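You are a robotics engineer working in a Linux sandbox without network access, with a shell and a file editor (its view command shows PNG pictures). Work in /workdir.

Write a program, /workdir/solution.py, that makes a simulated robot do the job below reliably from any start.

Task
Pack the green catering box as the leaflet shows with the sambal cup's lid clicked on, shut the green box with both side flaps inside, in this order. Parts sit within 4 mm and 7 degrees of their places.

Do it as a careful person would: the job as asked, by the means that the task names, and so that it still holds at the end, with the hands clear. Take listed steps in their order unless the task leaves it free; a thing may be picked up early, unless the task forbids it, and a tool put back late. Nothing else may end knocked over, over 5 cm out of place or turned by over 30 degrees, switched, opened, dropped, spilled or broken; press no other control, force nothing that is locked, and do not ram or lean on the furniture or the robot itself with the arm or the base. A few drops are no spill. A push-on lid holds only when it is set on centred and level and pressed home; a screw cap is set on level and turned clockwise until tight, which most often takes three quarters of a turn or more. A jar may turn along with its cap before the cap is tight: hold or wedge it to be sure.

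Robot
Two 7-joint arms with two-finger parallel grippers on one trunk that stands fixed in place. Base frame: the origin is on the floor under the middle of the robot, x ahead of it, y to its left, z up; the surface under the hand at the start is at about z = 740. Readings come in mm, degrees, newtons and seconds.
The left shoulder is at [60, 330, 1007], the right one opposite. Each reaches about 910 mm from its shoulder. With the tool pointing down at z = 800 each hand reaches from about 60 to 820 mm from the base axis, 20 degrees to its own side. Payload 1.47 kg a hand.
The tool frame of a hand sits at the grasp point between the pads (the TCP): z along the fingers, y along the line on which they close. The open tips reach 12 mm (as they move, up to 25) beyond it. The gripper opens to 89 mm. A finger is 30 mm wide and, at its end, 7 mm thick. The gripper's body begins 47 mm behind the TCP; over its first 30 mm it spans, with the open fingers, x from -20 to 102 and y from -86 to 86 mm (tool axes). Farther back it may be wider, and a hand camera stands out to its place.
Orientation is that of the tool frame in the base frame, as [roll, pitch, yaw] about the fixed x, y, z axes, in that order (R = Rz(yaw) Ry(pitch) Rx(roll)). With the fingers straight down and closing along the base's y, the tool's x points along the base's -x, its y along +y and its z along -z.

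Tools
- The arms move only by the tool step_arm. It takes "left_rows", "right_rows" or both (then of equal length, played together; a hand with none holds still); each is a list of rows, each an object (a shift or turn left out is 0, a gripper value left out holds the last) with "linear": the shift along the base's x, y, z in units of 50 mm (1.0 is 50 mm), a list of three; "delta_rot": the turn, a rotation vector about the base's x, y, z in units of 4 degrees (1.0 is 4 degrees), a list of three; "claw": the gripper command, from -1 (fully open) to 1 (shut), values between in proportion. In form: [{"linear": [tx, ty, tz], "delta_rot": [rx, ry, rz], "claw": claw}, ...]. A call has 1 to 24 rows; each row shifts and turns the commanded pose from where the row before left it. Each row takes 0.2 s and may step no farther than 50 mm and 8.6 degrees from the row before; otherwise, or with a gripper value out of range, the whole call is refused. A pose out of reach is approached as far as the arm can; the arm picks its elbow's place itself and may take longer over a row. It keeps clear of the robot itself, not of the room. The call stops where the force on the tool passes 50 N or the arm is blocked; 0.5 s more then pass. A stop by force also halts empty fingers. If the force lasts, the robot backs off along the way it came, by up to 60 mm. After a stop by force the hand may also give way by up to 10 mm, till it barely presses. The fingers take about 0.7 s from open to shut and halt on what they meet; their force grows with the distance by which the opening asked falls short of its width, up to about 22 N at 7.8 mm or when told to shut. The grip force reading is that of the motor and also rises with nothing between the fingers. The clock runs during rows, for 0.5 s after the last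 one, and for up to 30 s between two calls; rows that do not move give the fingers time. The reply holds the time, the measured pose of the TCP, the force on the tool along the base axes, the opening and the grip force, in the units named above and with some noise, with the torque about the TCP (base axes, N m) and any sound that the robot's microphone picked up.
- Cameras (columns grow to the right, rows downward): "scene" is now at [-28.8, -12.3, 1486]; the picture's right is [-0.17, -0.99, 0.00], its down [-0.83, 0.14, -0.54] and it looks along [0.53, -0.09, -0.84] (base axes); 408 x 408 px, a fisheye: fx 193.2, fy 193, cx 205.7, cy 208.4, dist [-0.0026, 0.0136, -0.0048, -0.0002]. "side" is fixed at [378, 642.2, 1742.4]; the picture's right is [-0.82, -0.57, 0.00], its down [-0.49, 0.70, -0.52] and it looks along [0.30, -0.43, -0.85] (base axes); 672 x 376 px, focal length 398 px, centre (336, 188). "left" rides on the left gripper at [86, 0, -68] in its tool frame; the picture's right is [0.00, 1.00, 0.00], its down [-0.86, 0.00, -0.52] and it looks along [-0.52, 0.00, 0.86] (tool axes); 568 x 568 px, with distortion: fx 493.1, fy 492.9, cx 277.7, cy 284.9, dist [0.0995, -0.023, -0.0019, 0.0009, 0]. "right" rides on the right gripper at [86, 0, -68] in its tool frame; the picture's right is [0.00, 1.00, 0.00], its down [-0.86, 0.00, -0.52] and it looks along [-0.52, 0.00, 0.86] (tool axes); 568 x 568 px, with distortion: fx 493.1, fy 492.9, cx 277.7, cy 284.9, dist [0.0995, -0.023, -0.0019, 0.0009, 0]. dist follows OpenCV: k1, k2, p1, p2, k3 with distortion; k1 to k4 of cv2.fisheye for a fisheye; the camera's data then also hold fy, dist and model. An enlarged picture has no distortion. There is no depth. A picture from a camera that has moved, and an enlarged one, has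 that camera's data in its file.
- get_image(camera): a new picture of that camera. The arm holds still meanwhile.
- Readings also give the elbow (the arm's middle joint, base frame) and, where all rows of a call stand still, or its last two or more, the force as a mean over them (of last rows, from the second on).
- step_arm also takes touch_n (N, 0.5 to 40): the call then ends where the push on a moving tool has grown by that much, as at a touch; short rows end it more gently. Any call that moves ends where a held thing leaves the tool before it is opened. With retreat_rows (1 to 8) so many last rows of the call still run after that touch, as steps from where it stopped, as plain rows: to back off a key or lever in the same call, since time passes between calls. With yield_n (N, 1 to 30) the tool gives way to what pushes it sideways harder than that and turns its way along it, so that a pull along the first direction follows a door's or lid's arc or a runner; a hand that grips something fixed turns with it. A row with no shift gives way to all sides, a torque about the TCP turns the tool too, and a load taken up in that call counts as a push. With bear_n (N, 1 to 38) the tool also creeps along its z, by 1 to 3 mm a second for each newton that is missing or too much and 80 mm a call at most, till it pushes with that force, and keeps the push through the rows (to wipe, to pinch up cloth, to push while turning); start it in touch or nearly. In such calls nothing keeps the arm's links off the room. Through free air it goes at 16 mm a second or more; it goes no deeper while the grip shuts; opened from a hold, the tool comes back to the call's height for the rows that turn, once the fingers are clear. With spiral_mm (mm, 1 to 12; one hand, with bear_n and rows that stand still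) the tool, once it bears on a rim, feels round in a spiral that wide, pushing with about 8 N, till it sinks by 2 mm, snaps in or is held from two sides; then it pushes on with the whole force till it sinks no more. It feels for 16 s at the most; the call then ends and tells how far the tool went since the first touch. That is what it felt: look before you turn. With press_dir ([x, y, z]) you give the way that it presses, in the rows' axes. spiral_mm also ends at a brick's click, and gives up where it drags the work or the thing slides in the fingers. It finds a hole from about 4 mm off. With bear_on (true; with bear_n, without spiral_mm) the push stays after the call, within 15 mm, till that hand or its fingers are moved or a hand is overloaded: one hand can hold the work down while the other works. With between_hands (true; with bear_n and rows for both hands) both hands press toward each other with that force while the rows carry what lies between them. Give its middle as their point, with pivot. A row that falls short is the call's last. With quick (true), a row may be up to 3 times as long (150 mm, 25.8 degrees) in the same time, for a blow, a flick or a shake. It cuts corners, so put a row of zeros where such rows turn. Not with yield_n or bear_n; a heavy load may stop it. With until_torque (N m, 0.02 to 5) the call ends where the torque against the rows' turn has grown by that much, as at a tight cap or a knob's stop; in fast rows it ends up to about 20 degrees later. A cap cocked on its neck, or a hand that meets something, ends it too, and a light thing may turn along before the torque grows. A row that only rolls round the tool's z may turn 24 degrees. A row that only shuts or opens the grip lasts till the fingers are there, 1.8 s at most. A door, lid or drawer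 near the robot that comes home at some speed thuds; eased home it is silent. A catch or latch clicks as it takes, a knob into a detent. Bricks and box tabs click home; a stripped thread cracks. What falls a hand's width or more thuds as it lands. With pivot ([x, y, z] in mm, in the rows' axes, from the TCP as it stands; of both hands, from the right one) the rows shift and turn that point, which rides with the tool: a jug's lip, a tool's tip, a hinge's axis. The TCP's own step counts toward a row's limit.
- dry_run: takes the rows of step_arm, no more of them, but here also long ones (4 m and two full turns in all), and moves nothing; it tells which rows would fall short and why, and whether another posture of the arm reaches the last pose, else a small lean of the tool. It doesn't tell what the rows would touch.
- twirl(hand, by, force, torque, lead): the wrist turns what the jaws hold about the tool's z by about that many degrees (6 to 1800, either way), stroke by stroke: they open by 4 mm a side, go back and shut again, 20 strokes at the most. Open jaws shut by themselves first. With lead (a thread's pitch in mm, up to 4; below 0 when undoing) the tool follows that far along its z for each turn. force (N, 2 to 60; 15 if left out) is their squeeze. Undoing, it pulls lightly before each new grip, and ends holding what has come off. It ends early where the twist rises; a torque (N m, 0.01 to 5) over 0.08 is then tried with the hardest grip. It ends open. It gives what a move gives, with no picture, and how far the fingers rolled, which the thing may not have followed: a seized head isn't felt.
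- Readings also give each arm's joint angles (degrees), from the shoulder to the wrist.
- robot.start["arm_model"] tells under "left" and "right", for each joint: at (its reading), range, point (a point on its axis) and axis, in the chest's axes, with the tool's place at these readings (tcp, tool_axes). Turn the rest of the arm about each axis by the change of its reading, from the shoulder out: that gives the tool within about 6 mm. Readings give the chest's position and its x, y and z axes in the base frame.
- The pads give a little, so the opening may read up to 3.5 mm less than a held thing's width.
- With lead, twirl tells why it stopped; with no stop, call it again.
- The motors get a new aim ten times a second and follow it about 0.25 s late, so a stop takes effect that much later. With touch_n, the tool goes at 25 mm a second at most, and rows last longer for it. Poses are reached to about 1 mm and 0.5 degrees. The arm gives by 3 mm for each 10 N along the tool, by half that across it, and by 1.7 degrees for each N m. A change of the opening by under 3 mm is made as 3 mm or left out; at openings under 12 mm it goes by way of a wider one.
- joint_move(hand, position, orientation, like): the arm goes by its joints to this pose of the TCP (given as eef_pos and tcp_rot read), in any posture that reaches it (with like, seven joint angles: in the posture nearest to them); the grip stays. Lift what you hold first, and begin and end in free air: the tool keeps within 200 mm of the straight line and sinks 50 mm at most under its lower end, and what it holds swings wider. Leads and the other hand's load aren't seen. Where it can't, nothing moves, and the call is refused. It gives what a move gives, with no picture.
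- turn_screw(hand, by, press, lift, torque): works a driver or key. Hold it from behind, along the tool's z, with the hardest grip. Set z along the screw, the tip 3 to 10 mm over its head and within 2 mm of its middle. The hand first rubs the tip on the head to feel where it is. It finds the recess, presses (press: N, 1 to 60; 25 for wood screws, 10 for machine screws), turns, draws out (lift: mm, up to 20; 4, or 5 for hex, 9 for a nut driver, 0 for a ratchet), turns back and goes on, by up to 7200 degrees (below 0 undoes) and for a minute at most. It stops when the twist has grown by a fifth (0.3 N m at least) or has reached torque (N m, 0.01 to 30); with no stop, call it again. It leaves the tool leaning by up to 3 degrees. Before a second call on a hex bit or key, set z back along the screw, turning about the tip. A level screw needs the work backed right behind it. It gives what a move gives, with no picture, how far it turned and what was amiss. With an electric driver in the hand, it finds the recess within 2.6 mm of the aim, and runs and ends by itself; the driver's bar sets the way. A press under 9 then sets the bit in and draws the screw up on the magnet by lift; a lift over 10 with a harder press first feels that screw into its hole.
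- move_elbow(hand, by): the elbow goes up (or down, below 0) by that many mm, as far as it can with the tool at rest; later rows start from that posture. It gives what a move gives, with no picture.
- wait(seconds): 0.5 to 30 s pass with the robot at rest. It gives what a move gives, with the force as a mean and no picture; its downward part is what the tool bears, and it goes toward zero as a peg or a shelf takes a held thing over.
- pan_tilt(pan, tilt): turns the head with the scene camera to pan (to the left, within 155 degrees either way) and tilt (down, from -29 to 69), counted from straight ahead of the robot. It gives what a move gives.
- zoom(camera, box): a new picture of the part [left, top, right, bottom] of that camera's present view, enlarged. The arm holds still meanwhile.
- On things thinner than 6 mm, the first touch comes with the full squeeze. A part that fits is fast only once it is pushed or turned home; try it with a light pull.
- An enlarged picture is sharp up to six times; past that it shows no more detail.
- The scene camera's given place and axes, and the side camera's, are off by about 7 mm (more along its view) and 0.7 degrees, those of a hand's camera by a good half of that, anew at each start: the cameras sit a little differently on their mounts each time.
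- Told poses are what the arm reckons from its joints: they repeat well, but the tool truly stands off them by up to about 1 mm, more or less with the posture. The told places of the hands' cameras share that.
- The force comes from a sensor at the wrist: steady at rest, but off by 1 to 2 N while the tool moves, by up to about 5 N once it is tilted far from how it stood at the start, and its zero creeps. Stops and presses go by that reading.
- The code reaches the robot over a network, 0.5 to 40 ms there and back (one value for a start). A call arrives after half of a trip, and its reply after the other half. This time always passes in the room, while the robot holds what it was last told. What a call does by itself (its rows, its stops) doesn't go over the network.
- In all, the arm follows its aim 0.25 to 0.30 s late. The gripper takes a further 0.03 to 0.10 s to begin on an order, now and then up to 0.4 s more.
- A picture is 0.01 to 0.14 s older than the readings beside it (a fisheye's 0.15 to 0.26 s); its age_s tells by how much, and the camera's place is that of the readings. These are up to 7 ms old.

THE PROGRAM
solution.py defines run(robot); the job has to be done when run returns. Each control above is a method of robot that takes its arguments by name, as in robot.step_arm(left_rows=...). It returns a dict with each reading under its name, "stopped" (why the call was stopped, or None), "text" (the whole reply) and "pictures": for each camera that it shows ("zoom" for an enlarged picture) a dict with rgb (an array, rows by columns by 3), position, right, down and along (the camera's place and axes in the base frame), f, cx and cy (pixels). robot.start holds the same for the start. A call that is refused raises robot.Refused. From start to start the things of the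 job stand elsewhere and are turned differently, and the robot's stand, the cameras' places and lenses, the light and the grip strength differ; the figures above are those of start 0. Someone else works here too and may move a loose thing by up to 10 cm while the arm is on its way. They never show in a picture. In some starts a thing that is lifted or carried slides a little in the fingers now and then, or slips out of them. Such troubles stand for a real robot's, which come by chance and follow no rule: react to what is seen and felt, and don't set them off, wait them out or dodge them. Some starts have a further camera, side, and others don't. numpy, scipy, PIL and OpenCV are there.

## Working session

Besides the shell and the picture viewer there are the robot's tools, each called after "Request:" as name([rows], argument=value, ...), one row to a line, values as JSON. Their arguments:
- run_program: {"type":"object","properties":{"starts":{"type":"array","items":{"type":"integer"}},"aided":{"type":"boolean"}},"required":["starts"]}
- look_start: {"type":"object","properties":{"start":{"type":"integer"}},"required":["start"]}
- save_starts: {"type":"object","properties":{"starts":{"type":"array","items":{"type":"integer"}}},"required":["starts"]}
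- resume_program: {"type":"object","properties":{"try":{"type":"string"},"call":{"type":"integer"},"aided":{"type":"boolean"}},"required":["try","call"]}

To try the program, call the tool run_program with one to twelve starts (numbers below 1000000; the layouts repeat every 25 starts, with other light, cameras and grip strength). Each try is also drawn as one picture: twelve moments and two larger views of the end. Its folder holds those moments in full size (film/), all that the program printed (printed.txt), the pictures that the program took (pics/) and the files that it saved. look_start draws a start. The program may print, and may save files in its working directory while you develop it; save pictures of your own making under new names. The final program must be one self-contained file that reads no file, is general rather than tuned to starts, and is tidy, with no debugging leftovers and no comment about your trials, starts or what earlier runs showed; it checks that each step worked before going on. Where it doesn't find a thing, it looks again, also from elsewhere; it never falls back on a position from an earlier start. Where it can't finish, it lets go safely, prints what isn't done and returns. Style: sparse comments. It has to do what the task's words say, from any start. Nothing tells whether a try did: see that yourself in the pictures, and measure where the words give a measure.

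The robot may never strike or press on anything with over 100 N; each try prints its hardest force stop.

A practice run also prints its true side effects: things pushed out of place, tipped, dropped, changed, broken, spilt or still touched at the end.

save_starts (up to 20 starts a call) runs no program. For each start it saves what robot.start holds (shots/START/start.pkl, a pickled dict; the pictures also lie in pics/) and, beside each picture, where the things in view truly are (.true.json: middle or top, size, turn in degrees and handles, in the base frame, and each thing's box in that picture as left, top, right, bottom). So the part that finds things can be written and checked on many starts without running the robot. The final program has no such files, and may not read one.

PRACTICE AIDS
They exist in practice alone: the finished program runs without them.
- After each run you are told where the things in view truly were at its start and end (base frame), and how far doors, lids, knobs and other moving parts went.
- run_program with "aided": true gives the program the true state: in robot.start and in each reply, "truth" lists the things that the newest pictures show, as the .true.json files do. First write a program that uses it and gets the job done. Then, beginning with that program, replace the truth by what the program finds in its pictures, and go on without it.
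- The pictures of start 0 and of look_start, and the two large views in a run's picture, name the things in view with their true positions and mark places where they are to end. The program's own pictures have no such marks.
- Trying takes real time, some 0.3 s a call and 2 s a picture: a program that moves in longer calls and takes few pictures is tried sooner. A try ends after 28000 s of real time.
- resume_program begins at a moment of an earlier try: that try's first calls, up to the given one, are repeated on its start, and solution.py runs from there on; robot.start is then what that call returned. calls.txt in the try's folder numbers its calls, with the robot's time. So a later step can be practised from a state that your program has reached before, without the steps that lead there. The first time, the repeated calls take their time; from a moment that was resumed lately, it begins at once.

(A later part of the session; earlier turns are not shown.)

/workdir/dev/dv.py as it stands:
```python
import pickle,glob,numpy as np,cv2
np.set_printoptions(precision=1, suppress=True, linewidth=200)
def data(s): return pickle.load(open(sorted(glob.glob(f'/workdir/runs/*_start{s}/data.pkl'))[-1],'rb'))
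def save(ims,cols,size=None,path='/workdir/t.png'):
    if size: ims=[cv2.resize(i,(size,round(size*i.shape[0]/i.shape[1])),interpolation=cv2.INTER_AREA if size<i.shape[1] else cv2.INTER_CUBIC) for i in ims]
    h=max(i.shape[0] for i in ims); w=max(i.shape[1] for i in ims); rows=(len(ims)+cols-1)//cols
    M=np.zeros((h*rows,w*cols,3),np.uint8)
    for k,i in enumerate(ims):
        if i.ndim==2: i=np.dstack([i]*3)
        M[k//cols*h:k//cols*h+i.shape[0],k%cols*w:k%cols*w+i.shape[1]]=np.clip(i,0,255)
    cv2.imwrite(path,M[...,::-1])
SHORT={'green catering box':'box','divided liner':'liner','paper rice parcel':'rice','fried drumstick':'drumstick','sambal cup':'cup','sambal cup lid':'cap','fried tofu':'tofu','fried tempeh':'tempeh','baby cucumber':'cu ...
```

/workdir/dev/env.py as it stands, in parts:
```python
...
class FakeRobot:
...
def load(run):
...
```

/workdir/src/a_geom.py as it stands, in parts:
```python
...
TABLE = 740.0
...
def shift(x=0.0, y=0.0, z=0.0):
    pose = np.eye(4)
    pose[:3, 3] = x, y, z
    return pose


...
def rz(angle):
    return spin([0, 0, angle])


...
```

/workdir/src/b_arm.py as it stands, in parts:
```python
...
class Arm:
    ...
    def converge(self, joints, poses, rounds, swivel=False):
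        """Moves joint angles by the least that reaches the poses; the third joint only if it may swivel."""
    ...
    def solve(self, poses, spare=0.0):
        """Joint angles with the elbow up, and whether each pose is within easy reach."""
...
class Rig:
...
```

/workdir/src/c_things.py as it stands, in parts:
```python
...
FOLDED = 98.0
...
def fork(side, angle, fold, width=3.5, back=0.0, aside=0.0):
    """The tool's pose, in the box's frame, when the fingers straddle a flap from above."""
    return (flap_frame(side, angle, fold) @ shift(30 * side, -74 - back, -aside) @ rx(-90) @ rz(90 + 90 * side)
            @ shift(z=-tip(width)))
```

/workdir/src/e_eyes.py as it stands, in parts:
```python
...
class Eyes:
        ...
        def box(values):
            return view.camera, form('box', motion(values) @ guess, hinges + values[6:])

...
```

Request:
run_program(starts=[11,12,13,15,16,20], aided=true)

```text
start 11: the program ran to its end; ended at 913 s after 688 calls; force stops 0; side effects: none; picture: runs/040_start11/film.png
truly, at the start (base frame, mm): green catering box middle [560.0, 6.0, 769.0], turned -16.0 degrees; divided liner middle [484.0, 232.0, 753.0], turned -105.0 degrees; paper rice parcel middle [735.0, 320.0, 764.0], turned -81.0 degrees; baby cucumber middle [769.0, -221.0, 756.0], turned -5.0 degrees; fried drumstick middle [752.0, 212.0, 760.0], turned -73.0 degrees; sambal cup middle [452.0, -209.0, 755.0], turned 15.0 degrees; fried tofu middle [775.0, -285.0, 758.0], turned -90.0 degrees; fried tempeh middle [780.0, -348.0, 760.0], turned -81.0 degrees; sambal cup lid middle [774.0, -18.0, 745.0], turned -177.0 degrees; lid side flap middle [465.0, 122.0, 856.0], turned to -0.0 degrees (shut 101.0, open 0.0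); box lid middle [584.0, 89.0, 865.0], turned to -8.1 degrees (shut 97.0, open 0.0); lid side flap middle [701.0, 53.0, 856.0], turned to -0.0 degrees (shut 101.0, open 0.0)
truly, at the end (base frame, mm): green catering box middle [498.0, -36.0, 769.0], turned -90.0 degrees; divided liner middle [498.0, -35.0, 754.0], turned -89.0 degrees; paper rice parcel middle [516.0, 20.0, 763.0], turned 91.0 degrees; baby cucumber middle [456.0, 20.0, 756.0], turned 88.0 degrees; fried drumstick middle [533.0, -66.0, 760.0], turned -87.0 degrees; sambal cup middle [473.0, -36.0, 758.0], turned 61.0 degrees; fried tofu middle [474.0, -78.0, 758.0], turned -87.0 degrees; fried tempeh middle [474.0, -108.0, 759.0], turned -88.0 degrees; sambal cup lid middle [473.0, -36.0, 772.0], turned 91.0 degrees; lid side flap middle [508.0, -135.0, 775.0], turned to 96.9 degrees (shut 101.0, open 0.0)
truly, parts that move: lid side flap turns from 101 (shut) to 0 (open) degrees: -0 at the start, -0 to -0 on the way, -0 at the end; box lid turns from 97 (shut) to 0 (open) degrees: -8.1 at the start, -11.4 to 98 on the way, 98 at the end; lid side flap turns from 101 (shut) to 0 (open) degrees: -0 at the start, -0 to -0 on the way, -0 at the end; lid side flap turns from 101 (shut) to 0 (open) degrees: -0 at the start, -0 to 96.9 on the way, 96.9 at the end; lid side flap turns from 101 (shut) to 0 (open) degrees: -0 at the start, -0 to -0 on the way, -0 at the end; lid side flap turns from 101 (shut) to 0 (open) degrees: -0 at the start, -0 to -0 on the way, -0 at the end; lid side flap turns from 101 (shut) to 0 (open) degrees: -0 at the start, -0 to -0 on the way, -0 at the end; lid side flap turns from 101 (shut) to 0 (open) degrees: -0 at the start, -0 to -0 on the way, -0 at the end
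t=913 cpu=65 line[-1.   0.  -0.5]1 drum[-0.9  1.5 -0.5]3 rice[-0.2  0.3 -1.5]1 cup[-0.4 -0.5 -1.5] cap[-0.4 -0.5 -0.5] tofu[-0.4  1.  -1. ]3 temp[-0.8  1.  -1.5]2 cucu[-0.4 -1.2 -1. ]-2

start 12: the program ran to its end; ended at 1035 s after 785 calls; force stops 0; side effects: none; picture: runs/040_start12/film.png
truly, at the start (base frame, mm): green catering box middle [618.0, -30.0, 769.0], turned 84.0 degrees; divided liner middle [477.0, 332.0, 753.0], turned 107.0 degrees; paper rice parcel middle [734.0, 330.0, 764.0], turned -87.0 degrees; baby cucumber middle [770.0, -251.0, 756.0], turned 6.0 degrees; fried drumstick middle [739.0, 221.0, 760.0], turned -79.0 degrees; sambal cup middle [461.0, -220.0, 755.0], turned 50.0 degrees; fried tofu middle [788.0, -314.0, 758.0], turned -79.0 degrees; fried tempeh middle [806.0, -374.0, 760.0], turned -70.0 degrees; sambal cup lid middle [595.0, -367.0, 745.0], turned -163.0 degrees; lid side flap middle [548.0, 101.0, 856.0], turned to -0.0 degrees (shut 101.0, open 0.0); box lid middle [532.0, -21.0, 865.0], turned to -8.1 degrees (shut 97.0, open 0.0); lid side flap middle [521.0, -143.0, 856.0], turned to -0.0 degrees (shut 101.0, open 0.0)
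truly, at the end (base frame, mm): green catering box middle [462.0, 1.0, 769.0], turned -89.0 degrees; divided liner middle [462.0, 0.0, 754.0], turned -89.0 degrees; paper rice parcel middle [478.0, 56.0, 763.0], turned 92.0 degrees; baby cucumber middle [419.0, 56.0, 756.0], turned 92.0 degrees; fried drumstick middle [497.0, -31.0, 760.0], turned -87.0 degrees; sambal cup middle [436.0, 0.0, 758.0], turned -174.0 degrees; fried tofu middle [437.0, -42.0, 758.0], turned -87.0 degrees; fried tempeh middle [438.0, -74.0, 759.0], turned -88.0 degrees; sambal cup lid middle [436.0, 0.0, 772.0], turned -102.0 degrees; lid side flap middle [469.0, 100.0, 775.0], turned to 96.9 degrees (shut 101.0, open 0.0); lid side flap middle [472.0, -98.0, 775.0], turned to 96.9 degrees (shut 101.0, open 0.0)
truly, parts that move: lid side flap turns from 101 (shut) to 0 (open) degrees: -0 at the start, -0 to -0 on the way, -0 at the end; box lid turns from 97 (shut) to 0 (open) degrees: -8.1 at the start, -12.3 to 98 on the way, 98 at the end; lid side flap turns from 101 (shut) to 0 (open) degrees: -0 at the start, -0 to -0 on the way, -0 at the end; lid side flap turns from 101 (shut) to 0 (open) degrees: -0 at the start, -0 to -0 on the way, -0 at the end; lid side flap turns from 101 (shut) to 0 (open) degrees: -0 at the start, -0 to -0 on the way, -0 at the end; lid side flap turns from 101 (shut) to 0 (open) degrees: -0 at the start, -0 to -0 on the way, -0 at the end; lid side flap turns from 101 (shut) to 0 (open) degrees: -0 at the start, -0 to -0 on the way, -0 at the end; lid side flap turns from 101 (shut) to 0 (open) degrees: -0 at the start, -0 to -0 on the way, -0 at the end
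Trying again: the liner slipped out of the fingers
Trying again: the liner slipped out of the fingers
t=1035 cpu=61 line[ 1.  -0.  -0.5]0 drum[ 1.7  0.9 -0.5]2 rice[ 1.1 -0.7 -1.5]1 cup[ 0.1 -1.5 -1.5] cap[ 0.1 -1.5 -0.5] tofu[ 0.2 -0.7 -1. ]2 temp[ 1.8 -0.3 -1.5]1 cucu[-0.1 -1.2 -1. ]1

start 13: the program ran to its end; ended at 995 s after 793 calls; force stops 0; side effects: none; picture: runs/040_start13/film.png
truly, at the start (base frame, mm): green catering box middle [449.0, 11.0, 769.0], turned -10.0 degrees; divided liner middle [460.0, 241.0, 753.0], turned -102.0 degrees; paper rice parcel middle [690.0, 282.0, 764.0], turned -103.0 degrees; baby cucumber middle [608.0, -199.0, 756.0], turned 18.0 degrees; fried drumstick middle [666.0, 175.0, 760.0], turned -95.0 degrees; sambal cup middle [463.0, -155.0, 755.0], turned -16.0 degrees; fried tofu middle [638.0, -257.0, 758.0], turned -67.0 degrees; fried tempeh middle [667.0, -313.0, 760.0], turned -58.0 degrees; sambal cup lid middle [833.0, -93.0, 745.0], turned 7.0 degrees; box lid middle [463.0, 96.0, 865.0], turned to -8.1 degrees (shut 97.0, open 0.0); lid side flap middle [342.0, 115.0, 856.0], turned to -0.0 degrees (shut 101.0, open 0.0); lid side flap middle [584.0, 74.0, 856.0], turned to -0.0 degrees (shut 101.0, open 0.0); shallow steel dish middle [638.0, -257.0, 746.0], turned -62.0 degrees; shallow steel dish middle [676.0, 219.0, 746.0], turned -103.0 degrees
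truly, at the end (base frame, mm): green catering box middle [367.0, 0.0, 769.0], turned -120.0 degrees; divided liner middle [366.0, -1.0, 754.0], turned -120.0 degrees; paper rice parcel middle [408.0, 39.0, 763.0], turned 59.0 degrees; baby cucumber middle [357.0, 68.0, 756.0], turned 58.0 degrees; fried drumstick middle [381.0, -45.0, 760.0], turned -116.0 degrees; sambal cup middle [344.0, 11.0, 758.0], turned 85.0 degrees; fried tofu middle [323.0, -27.0, 758.0], turned -119.0 degrees; fried tempeh middle [308.0, -52.0, 759.0], turned -120.0 degrees; sambal cup lid middle [344.0, 11.0, 772.0], turned 154.0 degrees
truly, parts that move: box lid turns from 97 (shut) to 0 (open) degrees: -8.1 at the start, -11.6 to 98 on the way, 98 at the end; lid side flap turns from 101 (shut) to 0 (open) degrees: -0 at the start, -0 to -0 on the way, -0 at the end; lid side flap turns from 101 (shut) to 0 (open) degrees: -0 at the start, -0 to -0 on the way, -0 at the end; lid side flap turns from 101 (shut) to 0 (open) degrees: -0 at the start, -0 to -0 on the way, -0 at the end; lid side flap turns from 101 (shut) to 0 (open) degrees: -0 at the start, -0 to -0 on the way, -0 at the end; lid side flap turns from 101 (shut) to 0 (open) degrees: -0 at the start, -0 to -0 on the way, -0 at the end; lid side flap turns from 101 (shut) to 0 (open) degrees: -0 at the start, -0 to -0 on the way, -0 at the end; lid side flap turns from 101 (shut) to 0 (open) degrees: -0 at the start, -0 to -0 on the way, -0 at the end
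Trying again: the liner is not between the fingers
t=995 cpu=82 line[ 1.4 -0.4 -0.5]0 drum[ 1.1  1.1 -0.5]4 rice[ 1.5 -1.7 -1.5]-1 cup[ 1.6 -0.9 -1.5] cap[ 1.6 -0.9 -0.5] tofu[ 3.   0.4 -1. ]1 temp[ 1.7 -0.1 -1.5]-0 cucu[ 1.7 -1.9 -1. ]-2

start 15: the program ran to its end; ended at 877 s after 661 calls; force stops 0; side effects: none; picture: runs/040_start15/film.png
truly, at the start (base frame, mm): green catering box middle [494.0, -38.0, 769.0], turned -119.0 degrees; divided liner middle [518.0, 256.0, 753.0], turned 32.0 degrees; paper rice parcel middle [730.0, 398.0, 764.0], turned -87.0 degrees; baby cucumber middle [820.0, -64.0, 756.0], turned 10.0 degrees; fried drumstick middle [736.0, 288.0, 760.0], turned -79.0 degrees; sambal cup middle [368.0, -259.0, 755.0], turned 60.0 degrees; fried tofu middle [843.0, -125.0, 758.0], turned -75.0 degrees; fried tempeh middle [865.0, -184.0, 760.0], turned -66.0 degrees; sambal cup lid middle [502.0, -385.0, 745.0], turned 175.0 degrees; lid side flap middle [509.0, -186.0, 856.0], turned to -0.0 degrees (shut 101.0, open 0.0); lid side flap middle [627.0, 29.0, 856.0], turned to -0.0 degrees (shut 101.0, open 0.0); box lid middle [570.0, -79.0, 865.0], turned to -8.1 degrees (shut 97.0, open 0.0)
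truly, at the end (base frame, mm): green catering box middle [461.0, -36.0, 769.0], turned -90.0 degrees; divided liner middle [462.0, -37.0, 754.0], turned -91.0 degrees; paper rice parcel middle [479.0, 20.0, 763.0], turned 90.0 degrees; baby cucumber middle [420.0, 21.0, 756.0], turned 89.0 degrees; fried drumstick middle [495.0, -67.0, 760.0], turned -90.0 degrees; sambal cup middle [437.0, -37.0, 758.0], turned -173.0 degrees; fried tofu middle [436.0, -77.0, 758.0], turned 90.0 degrees; fried tempeh middle [436.0, -109.0, 759.0], turned -91.0 degrees; sambal cup lid middle [437.0, -37.0, 772.0], turned 174.0 degrees; lid side flap middle [471.0, -135.0, 775.0], turned to 96.9 degrees (shut 101.0, open 0.0)
truly, parts that move: lid side flap turns from 101 (shut) to 0 (open) degrees: -0 at the start, -0 to -0 on the way, -0 at the end; lid side flap turns from 101 (shut) to 0 (open) degrees: -0 at the start, -0 to -0 on the way, -0 at the end; box lid turns from 97 (shut) to 0 (open) degrees: -8.1 at the start, -9.8 to 98 on the way, 98 at the end; lid side flap turns from 101 (shut) to 0 (open) degrees: -0 at the start, -0 to 96.9 on the way, 96.9 at the end; lid side flap turns from 101 (shut) to 0 (open) degrees: -0 at the start, -0 to -0 on the way, -0 at the end; lid side flap turns from 101 (shut) to 0 (open) degrees: -0 at the start, -0 to -0 on the way, -0 at the end; lid side flap turns from 101 (shut) to 0 (open) degrees: -0 at the start, -0 to -0 on the way, -0 at the end; lid side flap turns from 101 (shut) to 0 (open) degrees: -0 at the start, -0 to -0 on the way, -0 at the end
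t=877 cpu=61 line[ 1.   1.  -0.5]-1 drum[ 0.1  0.5 -0.5]0 rice[-0.2  0.3 -1.5]0 cup[ 0.6  0.5 -1.5] cap[ 0.6  0.5 -0.5] tofu[-1.4  0.  -1. ]0 temp[ 0.2  0.  -1.5]-1 cucu[-1.4 -0.2 -1. ]-1

start 16: the program ran to its end; ended at 823 s after 619 calls; force stops 0; side effects: none; picture: runs/040_start16/film.png
truly, at the start (base frame, mm): green catering box middle [647.0, 53.0, 769.0], turned 124.0 degrees; divided liner middle [393.0, 182.0, 753.0], turned 58.0 degrees; paper rice parcel middle [710.0, 406.0, 764.0], turned -107.0 degrees; baby cucumber middle [706.0, -140.0, 756.0], turned -10.0 degrees; fried drumstick middle [678.0, 300.0, 760.0], turned -99.0 degrees; sambal cup middle [647.0, -406.0, 755.0], turned 141.0 degrees; fried tofu middle [706.0, -205.0, 758.0], turned -95.0 degrees; fried tempeh middle [706.0, -268.0, 760.0], turned -86.0 degrees; sambal cup lid middle [566.0, -226.0, 745.0], turned -168.0 degrees; lid side flap middle [508.0, 107.0, 856.0], turned to -0.0 degrees (shut 101.0, open 0.0); box lid middle [575.0, 4.0, 865.0], turned to -8.1 degrees (shut 97.0, open 0.0); lid side flap middle [645.0, -96.0, 856.0], turned to -0.0 degrees (shut 101.0, open 0.0); shallow steel dish middle [706.0, -205.0, 746.0], turned -90.0 degrees; shallow steel dish middle [691.0, 344.0, 746.0], turned -107.0 degrees
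truly, at the end (base frame, mm): green catering box middle [400.0, -74.0, 769.0], turned -90.0 degrees; divided liner middle [399.0, -75.0, 754.0], turned -90.0 degrees; paper rice parcel middle [419.0, -18.0, 763.0], turned 88.0 degrees; baby cucumber middle [359.0, -19.0, 756.0], turned 89.0 degrees; fried drumstick middle [434.0, -105.0, 760.0], turned -88.0 degrees; sambal cup middle [374.0, -76.0, 758.0], turned 155.0 degrees; fried tofu middle [375.0, -118.0, 758.0], turned -89.0 degrees; fried tempeh middle [374.0, -148.0, 759.0], turned -91.0 degrees; sambal cup lid middle [374.0, -76.0, 772.0], turned -49.0 degrees; lid side flap middle [411.0, -175.0, 827.0], turned to 91.2 degrees (shut 101.0, open 0.0); box lid middle [421.0, -74.0, 848.0], turned to 49.8 degrees (shut 97.0, open 0.0); lid side flap middle [412.0, 27.0, 827.0], turned to 91.2 degrees (shut 101.0, open 0.0); shallow steel dish middle [706.0, -205.0, 746.0], turned -90.0 degrees
truly, parts that move: lid side flap turns from 101 (shut) to 0 (open) degrees: -0 at the start, -0 to -0 on the way, -0 at the end; box lid turns from 97 (shut) to 0 (open) degrees: -8.1 at the start, -11.6 to 50.6 on the way, 49.8 at the end; lid side flap turns from 101 (shut) to 0 (open) degrees: -0 at the start, -0 to -0 on the way, -0 at the end; lid side flap turns from 101 (shut) to 0 (open) degrees: -0 at the start, -0 to -0 on the way, -0 at the end; lid side flap turns from 101 (shut) to 0 (open) degrees: -0 at the start, -0 to -0 on the way, -0 at the end; lid side flap turns from 101 (shut) to 0 (open) degrees: -0 at the start, -0 to -0 on the way, -0 at the end; lid side flap turns from 101 (shut) to 0 (open) degrees: -0 at the start, -0 to -0 on the way, -0 at the end; lid side flap turns from 101 (shut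) to 0 (open) degrees: -0 at the start, -0 to -0 on the way, -0 at the end
Trying again: the cup is not where it was
Trying again: stopped in row 6 (right hand): the arm was blocked (forearm on something outside); the commanded pose is now the measured one
Trying again: the right hand has no free way
Trying again: the right hand has no free way
Trying again: the right hand has no free way
Trying again: the right hand has no free way
Not done: the right hand has no free way
t=823 cpu=479 line[ 1.  -1.  -0.5]0 drum[ 0.1  0.5 -0.5]2 rice[-0.2  1.3 -1.5]-2 cup[ 1.6 -1.5 -1.5] cap[ 1.6 -1.5 -0.5] tofu[ 1.6  0.  -1. ]1 temp[ 1.2 -1.  -1.5]-1 cucu[ 0.6 -0.2 -1. ]-1

start 20: the program ran to its end; ended at 1332 s after 966 calls; force stops 0; side effects: none; picture: runs/040_start20/film.png
truly, at the start (base frame, mm): green catering box middle [504.0, -25.0, 769.0], turned 33.0 degrees; divided liner middle [492.0, 235.0, 753.0], turned 120.0 degrees; paper rice parcel middle [720.0, 388.0, 764.0], turned -93.0 degrees; baby cucumber middle [734.0, -212.0, 756.0], turned 7.0 degrees; fried drumstick middle [715.0, 278.0, 760.0], turned -85.0 degrees; sambal cup middle [703.0, -12.0, 755.0], turned 127.0 degrees; fried tofu middle [753.0, -274.0, 758.0], turned -78.0 degrees; fried tempeh middle [771.0, -334.0, 760.0], turned -69.0 degrees; sambal cup lid middle [572.0, -237.0, 745.0], turned 168.0 degrees; lid side flap middle [561.0, 113.0, 856.0], turned to -0.0 degrees (shut 101.0, open 0.0); box lid middle [457.0, 47.0, 865.0], turned to -8.1 degrees (shut 97.0, open 0.0); lid side flap middle [355.0, -22.0, 856.0], turned to -0.0 degrees (shut 101.0, open 0.0); shallow steel dish middle [753.0, -274.0, 746.0], turned -73.0 degrees; shallow steel dish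 middle [717.0, 323.0, 746.0], turned -93.0 degrees
truly, at the end (base frame, mm): green catering box middle [436.0, -33.0, 769.0], turned -104.0 degrees; divided liner middle [437.0, -33.0, 754.0], turned -104.0 degrees; paper rice parcel middle [467.0, 17.0, 763.0], turned 75.0 degrees; baby cucumber middle [410.0, 31.0, 756.0], turned 78.0 degrees; fried drumstick middle [461.0, -72.0, 760.0], turned -104.0 degrees; sambal cup middle [411.0, -28.0, 758.0], turned 12.0 degrees; fried tofu middle [401.0, -67.0, 758.0], turned 76.0 degrees; fried tempeh middle [393.0, -96.0, 759.0], turned 77.0 degrees; sambal cup lid middle [411.0, -28.0, 772.0], turned 180.0 degrees; lid side flap middle [419.0, -131.0, 775.0], turned to 96.9 degrees (shut 101.0, open 0.0)
truly, parts that move: lid side flap turns from 101 (shut) to 0 (open) degrees: -0 at the start, -0 to -0 on the way, -0 at the end; box lid turns from 97 (shut) to 0 (open) degrees: -8.1 at the start, -11.9 to 98 on the way, 98 at the end; lid side flap turns from 101 (shut) to 0 (open) degrees: -0 at the start, -0 to -0 on the way, -0 at the end; lid side flap turns from 101 (shut) to 0 (open) degrees: -0 at the start, -0 to 96.9 on the way, 96.9 at the end; lid side flap turns from 101 (shut) to 0 (open) degrees: -0 at the start, -0 to -0 on the way, -0 at the end; lid side flap turns from 101 (shut) to 0 (open) degrees: -0 at the start, -0 to -0 on the way, -0 at the end; lid side flap turns from 101 (shut) to 0 (open) degrees: -0 at the start, -0 to -0 on the way, -0 at the end; lid side flap turns from 101 (shut) to 0 (open) degrees: -0 at the start, -0 to -0 on the way, -0 at the end
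Trying again: the drumstick slipped out of the fingers
Trying again: the drumstick slipped out of the fingers
Trying again: the drumstick slipped out of the fingers
Trying again: the drumstick slipped out of the fingers
Trying again: the drumstick slipped out of the fingers
Trying again: the cucumber slipped out of the fingers
t=1332 cpu=149 line[-0.2  1.  -0.5]0 drum[ 0.9  0.2 -0.5]0 rice[-0.2  0.3 -1.5]-1 cup[ 0.8 -1.  -1.5] cap[ 0.8 -1.  -0.5] tofu[-0.9 -0.7 -1. ]0 temp[-1.3 -1.5 -1.5]1 cucu[-0.2  0.1 -1. ]2
```

```bash
cd /workdir; grep -A40 "^\S* \S* shut" runs/040_start16/log.txt | cut -c1-230 | head -26; grep -E "unfork|tuck_in" runs/040_start16/trace.txt | tail -8 | cut -c1-220; grep -E "SLIP|took|STOP" runs/040_start20/log.txt | cut -c1-210 | head -24
```

```text
[577 745] shut
[577 745] look_round_box
[585 762]   POSTURE left [ -6. -18.  -0. 103.  13.  96.  86.] like [ 33.   4.   0. 104.  33.  73. -97.] got [ 22.   4.  11. 104.  32.  72. -97.] [ 421.  -42. 1046.]
[590 768]   fit box [120, 121, 122, 123, 124, 125] 0.68 moved 1.2 err [ 1.7  0.4 -0.5] -0.3 [107.3   1.1  -1.6]
[590 768]   fit box [120, 121, 122, 123, 124, 125] 0.43 moved 1.1 err [ 1.8  0.3 -0.5] -0.3 [-2.6  1.4 -2. ]
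[590 768]   fit box [120, 121, 122, 123, 124, 125] 0.37 moved 1.2 err [ 1.7  0.3 -0.5] -0.3 [47.8  0.5 -2.1]
[590 768]   fit box [120, 121, 122, 123, 124, 125] 0.60 moved 1.2 err [ 1.7  0.4 -0.5] -0.3 [111.3   3.2   2.4]
[590 768]   fit box [120, 121, 122, 123, 124, 125] 0.60 moved 1.2 err [ 1.7  0.4 -0.5] -0.3 [107.3  49.9  -1.5]
[590 768]   fit box [120, 121, 122, 123, 124, 125] 0.60 moved 1.3 err [ 1.7  0.4 -0.5] -0.3 [107.3 102.6  -1.4]
[590 768]   fit box [120, 121, 122, 123, 124, 125] 0.60 moved 1.2 err [ 1.8  0.4 -0.5] -0.3 [107.3   1.1  52.2]
[590 768]   fit box [120, 121, 122, 123, 124, 125] 0.61 moved 1.2 err [ 1.8  0.4 -0.5] -0.3 [107.3   1.1 101.8]
[590 768] tuck_in
[591 771]   grip 34 33.5 0.0
[594 776]   fit box [126] 0.87 moved 0.8 err [ 1.   0.2 -0.5] -0.3 [107.1   1.1  -1.6]
[596 781]   grip 3.5 2.9 0.1
[598 785]   grip 12 11.9 0.1
[600 787]   grip 34 33.5 0.1
[602 792]   fit box [127] 0.83 moved 2.0 err [ 0.3  0.2 -0.5] -0.3 [107.4  98.   -2.5]
[604 797]   grip 3.5 3.2 0.1
[606 802] TEXT step_arm heard: thud
[606 802]   grip 0 0.4 19.9
[609 804]   creep 1 True 3 [ 0.1  0.  -0.2] [-0.6  0.4  6.1] snapthud
[614 812] unfork
[619 823] STOP step_arm stopped in row 6 (right hand): the arm was blocked (forearm on something outside); the commanded pose is now the measured one l[-6,-18,0,103,13,96,85] r[31,-49,9,179,-49,25,88]
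[619 823] TEXT step_arm the right forearm leant on something, up to 43 N
[619 823] TEXT step_arm hardest press of base, trunk or arm so far: 36 N
612 shut/tuck_in step_ 4 1.4s l [412.4  19.4 881.5] [53, 0, -8, 137, -24, 32, 72] w11.9 g0.0 F[0.  0.2 0.3] r [ 411.5 -171.5  882. ] [17, -18, 10, 156, -12, 26, 46] w0.7 g20.4 F[ 0.7 -1.2  6.6]
613 shut/tuck_in step_ 4 1.3s l [395.9  20.3 866.9] [53, -2, -6, 143, -54, 27, 101] w11.9 g0.0 F[-0.4 -0.1  0.2] r [ 394.  -171.5  868. ] [3, -24, 25, 167, -29, 9, 64] w0.7 g19.6 F[ 1.9 -1.   4.8]
614 shut/tuck_in step_ 4 2.7s l [383.4  20.3 851.2] [54, 0, -2, 146, -81, 32, 131] w11.9 g0.1 F[-0.1  0.1  0.5] r [ 381.  -171.5  850.5] [13, -20, 14, 164, -103, 15, 134] w0.7 g20.2 F[-1.7 -0.8  7.2]
615 tuck_in/unfork step_ 1 0.7s l [383.3  20.3 851.3] [54, 0, -2, 146, -81, 32, 131] w14.8 g0.0 F[-0.3  0.3  0.4]
616 tuck_in/unfork step_ 1 1.8s r [ 380.5 -171.4  850.7] [13, -20, 14, 164, -103, 14, 135] w14.0 g0.0 F[-0.4  0.2  0.2]
617 tuck_in/unfork step_ 13 3.9s l [426.   19.7 977.7] [62, -1, -20, 118, -4, 60, 51] w14.8 g0.1 F[-0.1 -0.1  0.3]
618 tuck_in/unfork joint 0 2.1s l [ 429.1  311.1 1167.1] [-6, -18, 0, 103, 13, 96, 85] w14.8 g0.0 F[-0.3 -0.1  0.2]
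619 tuck_in/unfork step_ 15 2.5s r [ 328.5 -173.5  900.3] [31, -49, 9, 179, -49, 25, 88] w14.0 g0.0 F[-0.4  0.3  0. ]
[32 57]   took left 0/0 cost 22 width 0.3 force 23.3
[72 113]   took left 180/0 cost 21 width 1.9 force 24.5
[107 163]   took left 0/-11 cost 66 width 38.8 force 3.6
[110 167] STOP step_arm stopped in row 11 (left hand): the held thing left the tool; the commanded pose is now the measured one l[19,6,5,136,-39,29,-37] r[-6,-18,0,102,13,96,85]
[114 169]   SLIP drumstick ['pack', 'bring'] from [715.4 279.  744. ] at [518.6 147.6 811.6] lies [518.0, 175.0, 758.0] -97.0 tilt 74 [728.0, 787.0] box [434.6 -33.3]
[143 210]   took right 180/0 cost 70 width 37.2 force 0.9
[148 213]   SLIP drumstick ['pack', 'bring'] from [523.4 174.8 742.2] at [523.2 174.9 811.2] lies [525.0, 178.0, 758.0] -87.0 tilt 74 [728.0, 787.0] box [434.4 -33.3]
[183 282]   took right 180/0 cost 70 width 37.2 force 0.9
[188 285]   SLIP drumstick ['pack', 'bring'] from [529.7 178.9 742.3] at [529.3 178.2 811.3] lies [529.0, 182.0, 758.0] -78.0 tilt 74 [728.0, 787.0] box [434.4 -33.4]
[228 348]   took right 180/0 cost 73 width 37.2 force 1.2
[233 351]   SLIP drumstick ['pack', 'bring'] from [534.3 183.1 741.8] at [534.9 183.  811.7] lies [534.0, 186.0, 758.0] -71.0 tilt 74 [728.0, 787.0] box [434.4 -33.3]
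[271 412]   took right 180/0 cost 73 width 37.2 force 0.6
[276 415]   SLIP drumstick ['pack', 'bring'] from [539.2 187.2 741.6] at [539.1 187.5 811.9] lies [560.0, 207.0, 756.0] -64.0 tilt 0 [740.0, 772.0] box [434.4 -33.1]
[305 465]   took right 180/0 cost 73 width 38.4 force 4.3
[414 589]   took left 270/0 cost 24 width 52.1 force 5.2
[489 688]   took left 0/12 cost 23 width 39.1 force 18.0
[524 758]   took right 180/0 cost 14 width 45.0 force 16.7
[666 926]   took right 270/12 cost 53 width 23.2 force 2.4
[679 943] STOP step_arm stopped in row 3 (right hand): the force on the tool changed by as much as was asked; the commanded pose now lies on the row's line, as far along as the tool got l[-6,-18,0,103,13,96,86]
[779 1060]   took right 270/12 cost 30 width 19.5 force 5.2
[832 1118]   took right 180/12 cost 43 width 23.9 force 4.5
[844 1134] STOP step_arm stopped in row 2 (right hand): the held thing left the tool; the commanded pose is now the measured one l[-6,-18,0,103,13,96,86] r[42,17,3,129,13,24,-42]
[848 1135]   SLIP cucumber ['pack', 'put'] from [ 736.9 -212.5  744. ] at [413.5  32.7 758.7] lies [411.0, 31.0, 756.0] 79.0 tilt 0 [743.0, 768.0] box [437.1 -31.9]
```

```bash
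cd /workdir/dev; cat > p8.py <<'E'
from env import *
import pickle,glob
st=pickle.load(open(sorted(glob.glob('/workdir/runs/040_start16/state_*.pkl'))[-1],'rb')); rig=Rig(FakeRobot(st['start'])); arm=rig.right
def path(box,side,H,back): return np.array([box@fork(side,a,FOLDED) for a in np.linspace(105,H,12)]+[box@fork(side,H,FOLDED,14,b) for b in np.linspace(10,back,6)])
for H,back in ((48,85),(48,55),(54,55)):
  for yaw in (-90,-115,-65):
    print(H,back,yaw,'y=-140..140: maxJ4/minJ6/minJ2')
    for x in (370,400,430,460,490):
        row=[]
        for y in (-140,-70,0,70,140):
            P=path(shift(x,y,TABLE)@rz(yaw),1,H,back); q=arm.solve(P[0])[0]; Q=[]
            for p in P: q,pts,e=arm.converge(q,p[None],12); Q.append(np.r_[q[0],e])
            Q=np.array(Q); row.append(f'{Q[:,3].max():.0f}/{np.abs(Q[:,5]).min():.0f}/{Q[:,1].min():.0f}'+('!' if Q[:,7].max()>1 else ''))
        print('  ',x,*[f'{r:12}' for r in row])
    if H==48 and back==55: break
print(arm.limits.T)
E
timeout 200 python3 p8.py | head -34; cd ..; for s in 11 12 13 15 20; do grep -E "unfork|tuck_in" runs/040_start$s/trace.txt | grep -E "step_ (4|1[0-9]) " | tail -3 | sed -E 's/ w[0-9.]+ g[0-9.]+ F\[[^]]*\]//g' | cut -c19-170; done
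```

```text
48 85 -90 y=-140..140: maxJ4/minJ6/minJ2
   370 194/4/-102   180/17/-60   167/24/-36   154/29/-20   141/34/-6   
   400 190/3/-78    177/14/-51   165/21/-32   152/27/-17   140/32/-5   
   430 184/3/-59    173/12/-42   162/19/-27   150/25/-14   138/31/-3   
   460 178/3/-44    168/11/-34   158/18/-22   147/24/-11   135/30/-0   
   490 170/3/-33    163/10/-26   154/17/-17   144/23/-8    132/29/2    
48 85 -115 y=-140..140: maxJ4/minJ6/minJ2
   370 177/39/-51   164/41/-30   152/43/-16   140/45/-5    127/49/5    
   400 173/34/-47   161/38/-28   150/41/-13   138/44/-2    124/48/8    
   430 170/30/-42   159/35/-25   147/40/-12   135/44/1     121/48/11   
   460 166/28/-36   155/33/-22   144/39/-9    132/43/2     118/48/14   
   490 163/26/-30   152/32/-18   141/37/-7    129/43/4     115/48/15   
48 85 -65 y=-140..140: maxJ4/minJ6/minJ2
   370 177/0/-45!   182/4/-36    175/0/-38    161/7/-24    150/12/-13  
   400 184/0/-53    178/4/-30    167/0/-28    157/5/-19    147/10/-9   
   430 175/1/-39    172/4/-24    157/0/-20    152/3/-13    143/9/-5    
   460 166/3/-29    155/0/-19    149/1/-13    147/2/-8     139/7/-1!   
   490 159/4/-21    151/0/-14    159/1/-10    142/1/-4     160/41/-8!  
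48 55 -90 y=-140..140: maxJ4/minJ6/minJ2
   370 194/4/-83    179/17/-49   166/24/-29   154/29/-15   141/34/-2   
   400 187/3/-57    174/14/-39   163/21/-25   151/27/-12   139/32/-1   
   430 177/3/-40    169/12/-31   159/19/-20   148/25/-9    136/31/2    
   460 167/3/-29    163/11/-24   155/18/-15   145/24/-5    134/30/4    
   490 160/3/-21    157/10/-17   151/17/-10   141/23/-2    130/29/7    
54 55 -90 y=-140..140: maxJ4/minJ6/minJ2
   370 186/5/-69    176/17/-47   164/24/-30   152/29/-16   139/34/-4   
   400 182/3/-53    172/14/-39   161/21/-25   149/27/-13   137/32/-2   
   430 176/3/-41    167/12/-31   157/19/-20   146/25/-10   134/31/1    
   460 170/2/-31    162/11/-24   153/18/-15   143/24/-6    131/30/4    
   490 164/2/-23    157/10/-18   149/17/-11   139/23/-2    128/29/7    
54 55 -115 y=-140..140: maxJ4/minJ6/minJ2
   370 176/39/-52   164/41/-32   152/43/-17   140/45/-5    127/49/5    
   400 172/34/-45   161/38/-29   150/41/-15   138/44/-2    124/48/8    
   430 168/30/-38   158/35/-25   147/40/-12   135/44/-0    121/48/11   
tep_ 4 1.3s l [478.3  57.6 850.9] [74, 8, -39, 138, -88, 19, 127] r [ 479.3 -134.2  847.7] [41, 1, -16, 144, -107, 17, 134]
 step_ 13 3.2s l [520.9  58.2 976.8] [80, 14, -53, 106, 10, 62, 32]
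 step_ 13 3.2s r [ 519.7 -134.   973.4] [58, 3, -35, 114, 0, 60, 31]
tep_ 4 1.3s l [442.4  92.6 850.6] [41, -1, -6, 147, -94, 23, 131] r [444.2 -98.1 848.8] [49, -1, -16, 147, -98, 22, 132]
 step_ 13 3.1s l [484.8  92.4 977.6] [56, 0, -26, 117, -3, 59, 41]
 step_ 13 3.2s r [484.5 -98.1 972.6] [65, 0, -35, 117, -2, 60, 38]
tep_ 4 2.2s l [395.3  91.6 851.5] [6, -2, 37, 169, 17, -29, 5] r [301.1 -75.6 846.8] [5, -10, 63, 150, -46, 50, 139]
 step_ 13 3.2s l [433.8  70.9 977.2] [31, -6, 4, 124, 0, 58, 13]
 step_ 13 3.1s r [336.1 -94.7 972.8] [25, -23, 16, 138, 2, 63, 76]
tep_ 4 1.5s l [441.7  57.5 850.6] [54, 2, -14, 143, -88, 26, 129] r [ 441.9 -133.   846.8] [31, -4, -3, 151, -105, 19, 135]
 step_ 13 3.1s l [485.2  56.7 978.6] [62, 4, -28, 112, -1, 61, 42]
 step_ 13 3.3s r [ 482.5 -133.1  972.8] [55, -4, -28, 121, -5, 59, 36]
tep_ 4 1.4s l [440.6  60.5 850.5] [50, 2, -16, 143, -112, 13, 135] r [ 392.5 -123.2  848.6] [14, -10, 29, 156, -76, 31, 133]
 step_ 13 3.2s l [483.   49.6 978. ] [70, 4, -36, 112, 1, 60, 26]
 step_ 13 3.2s r [ 431.3 -134.3  973.2] [36, -12, -7, 129, -5, 60, 55]
```

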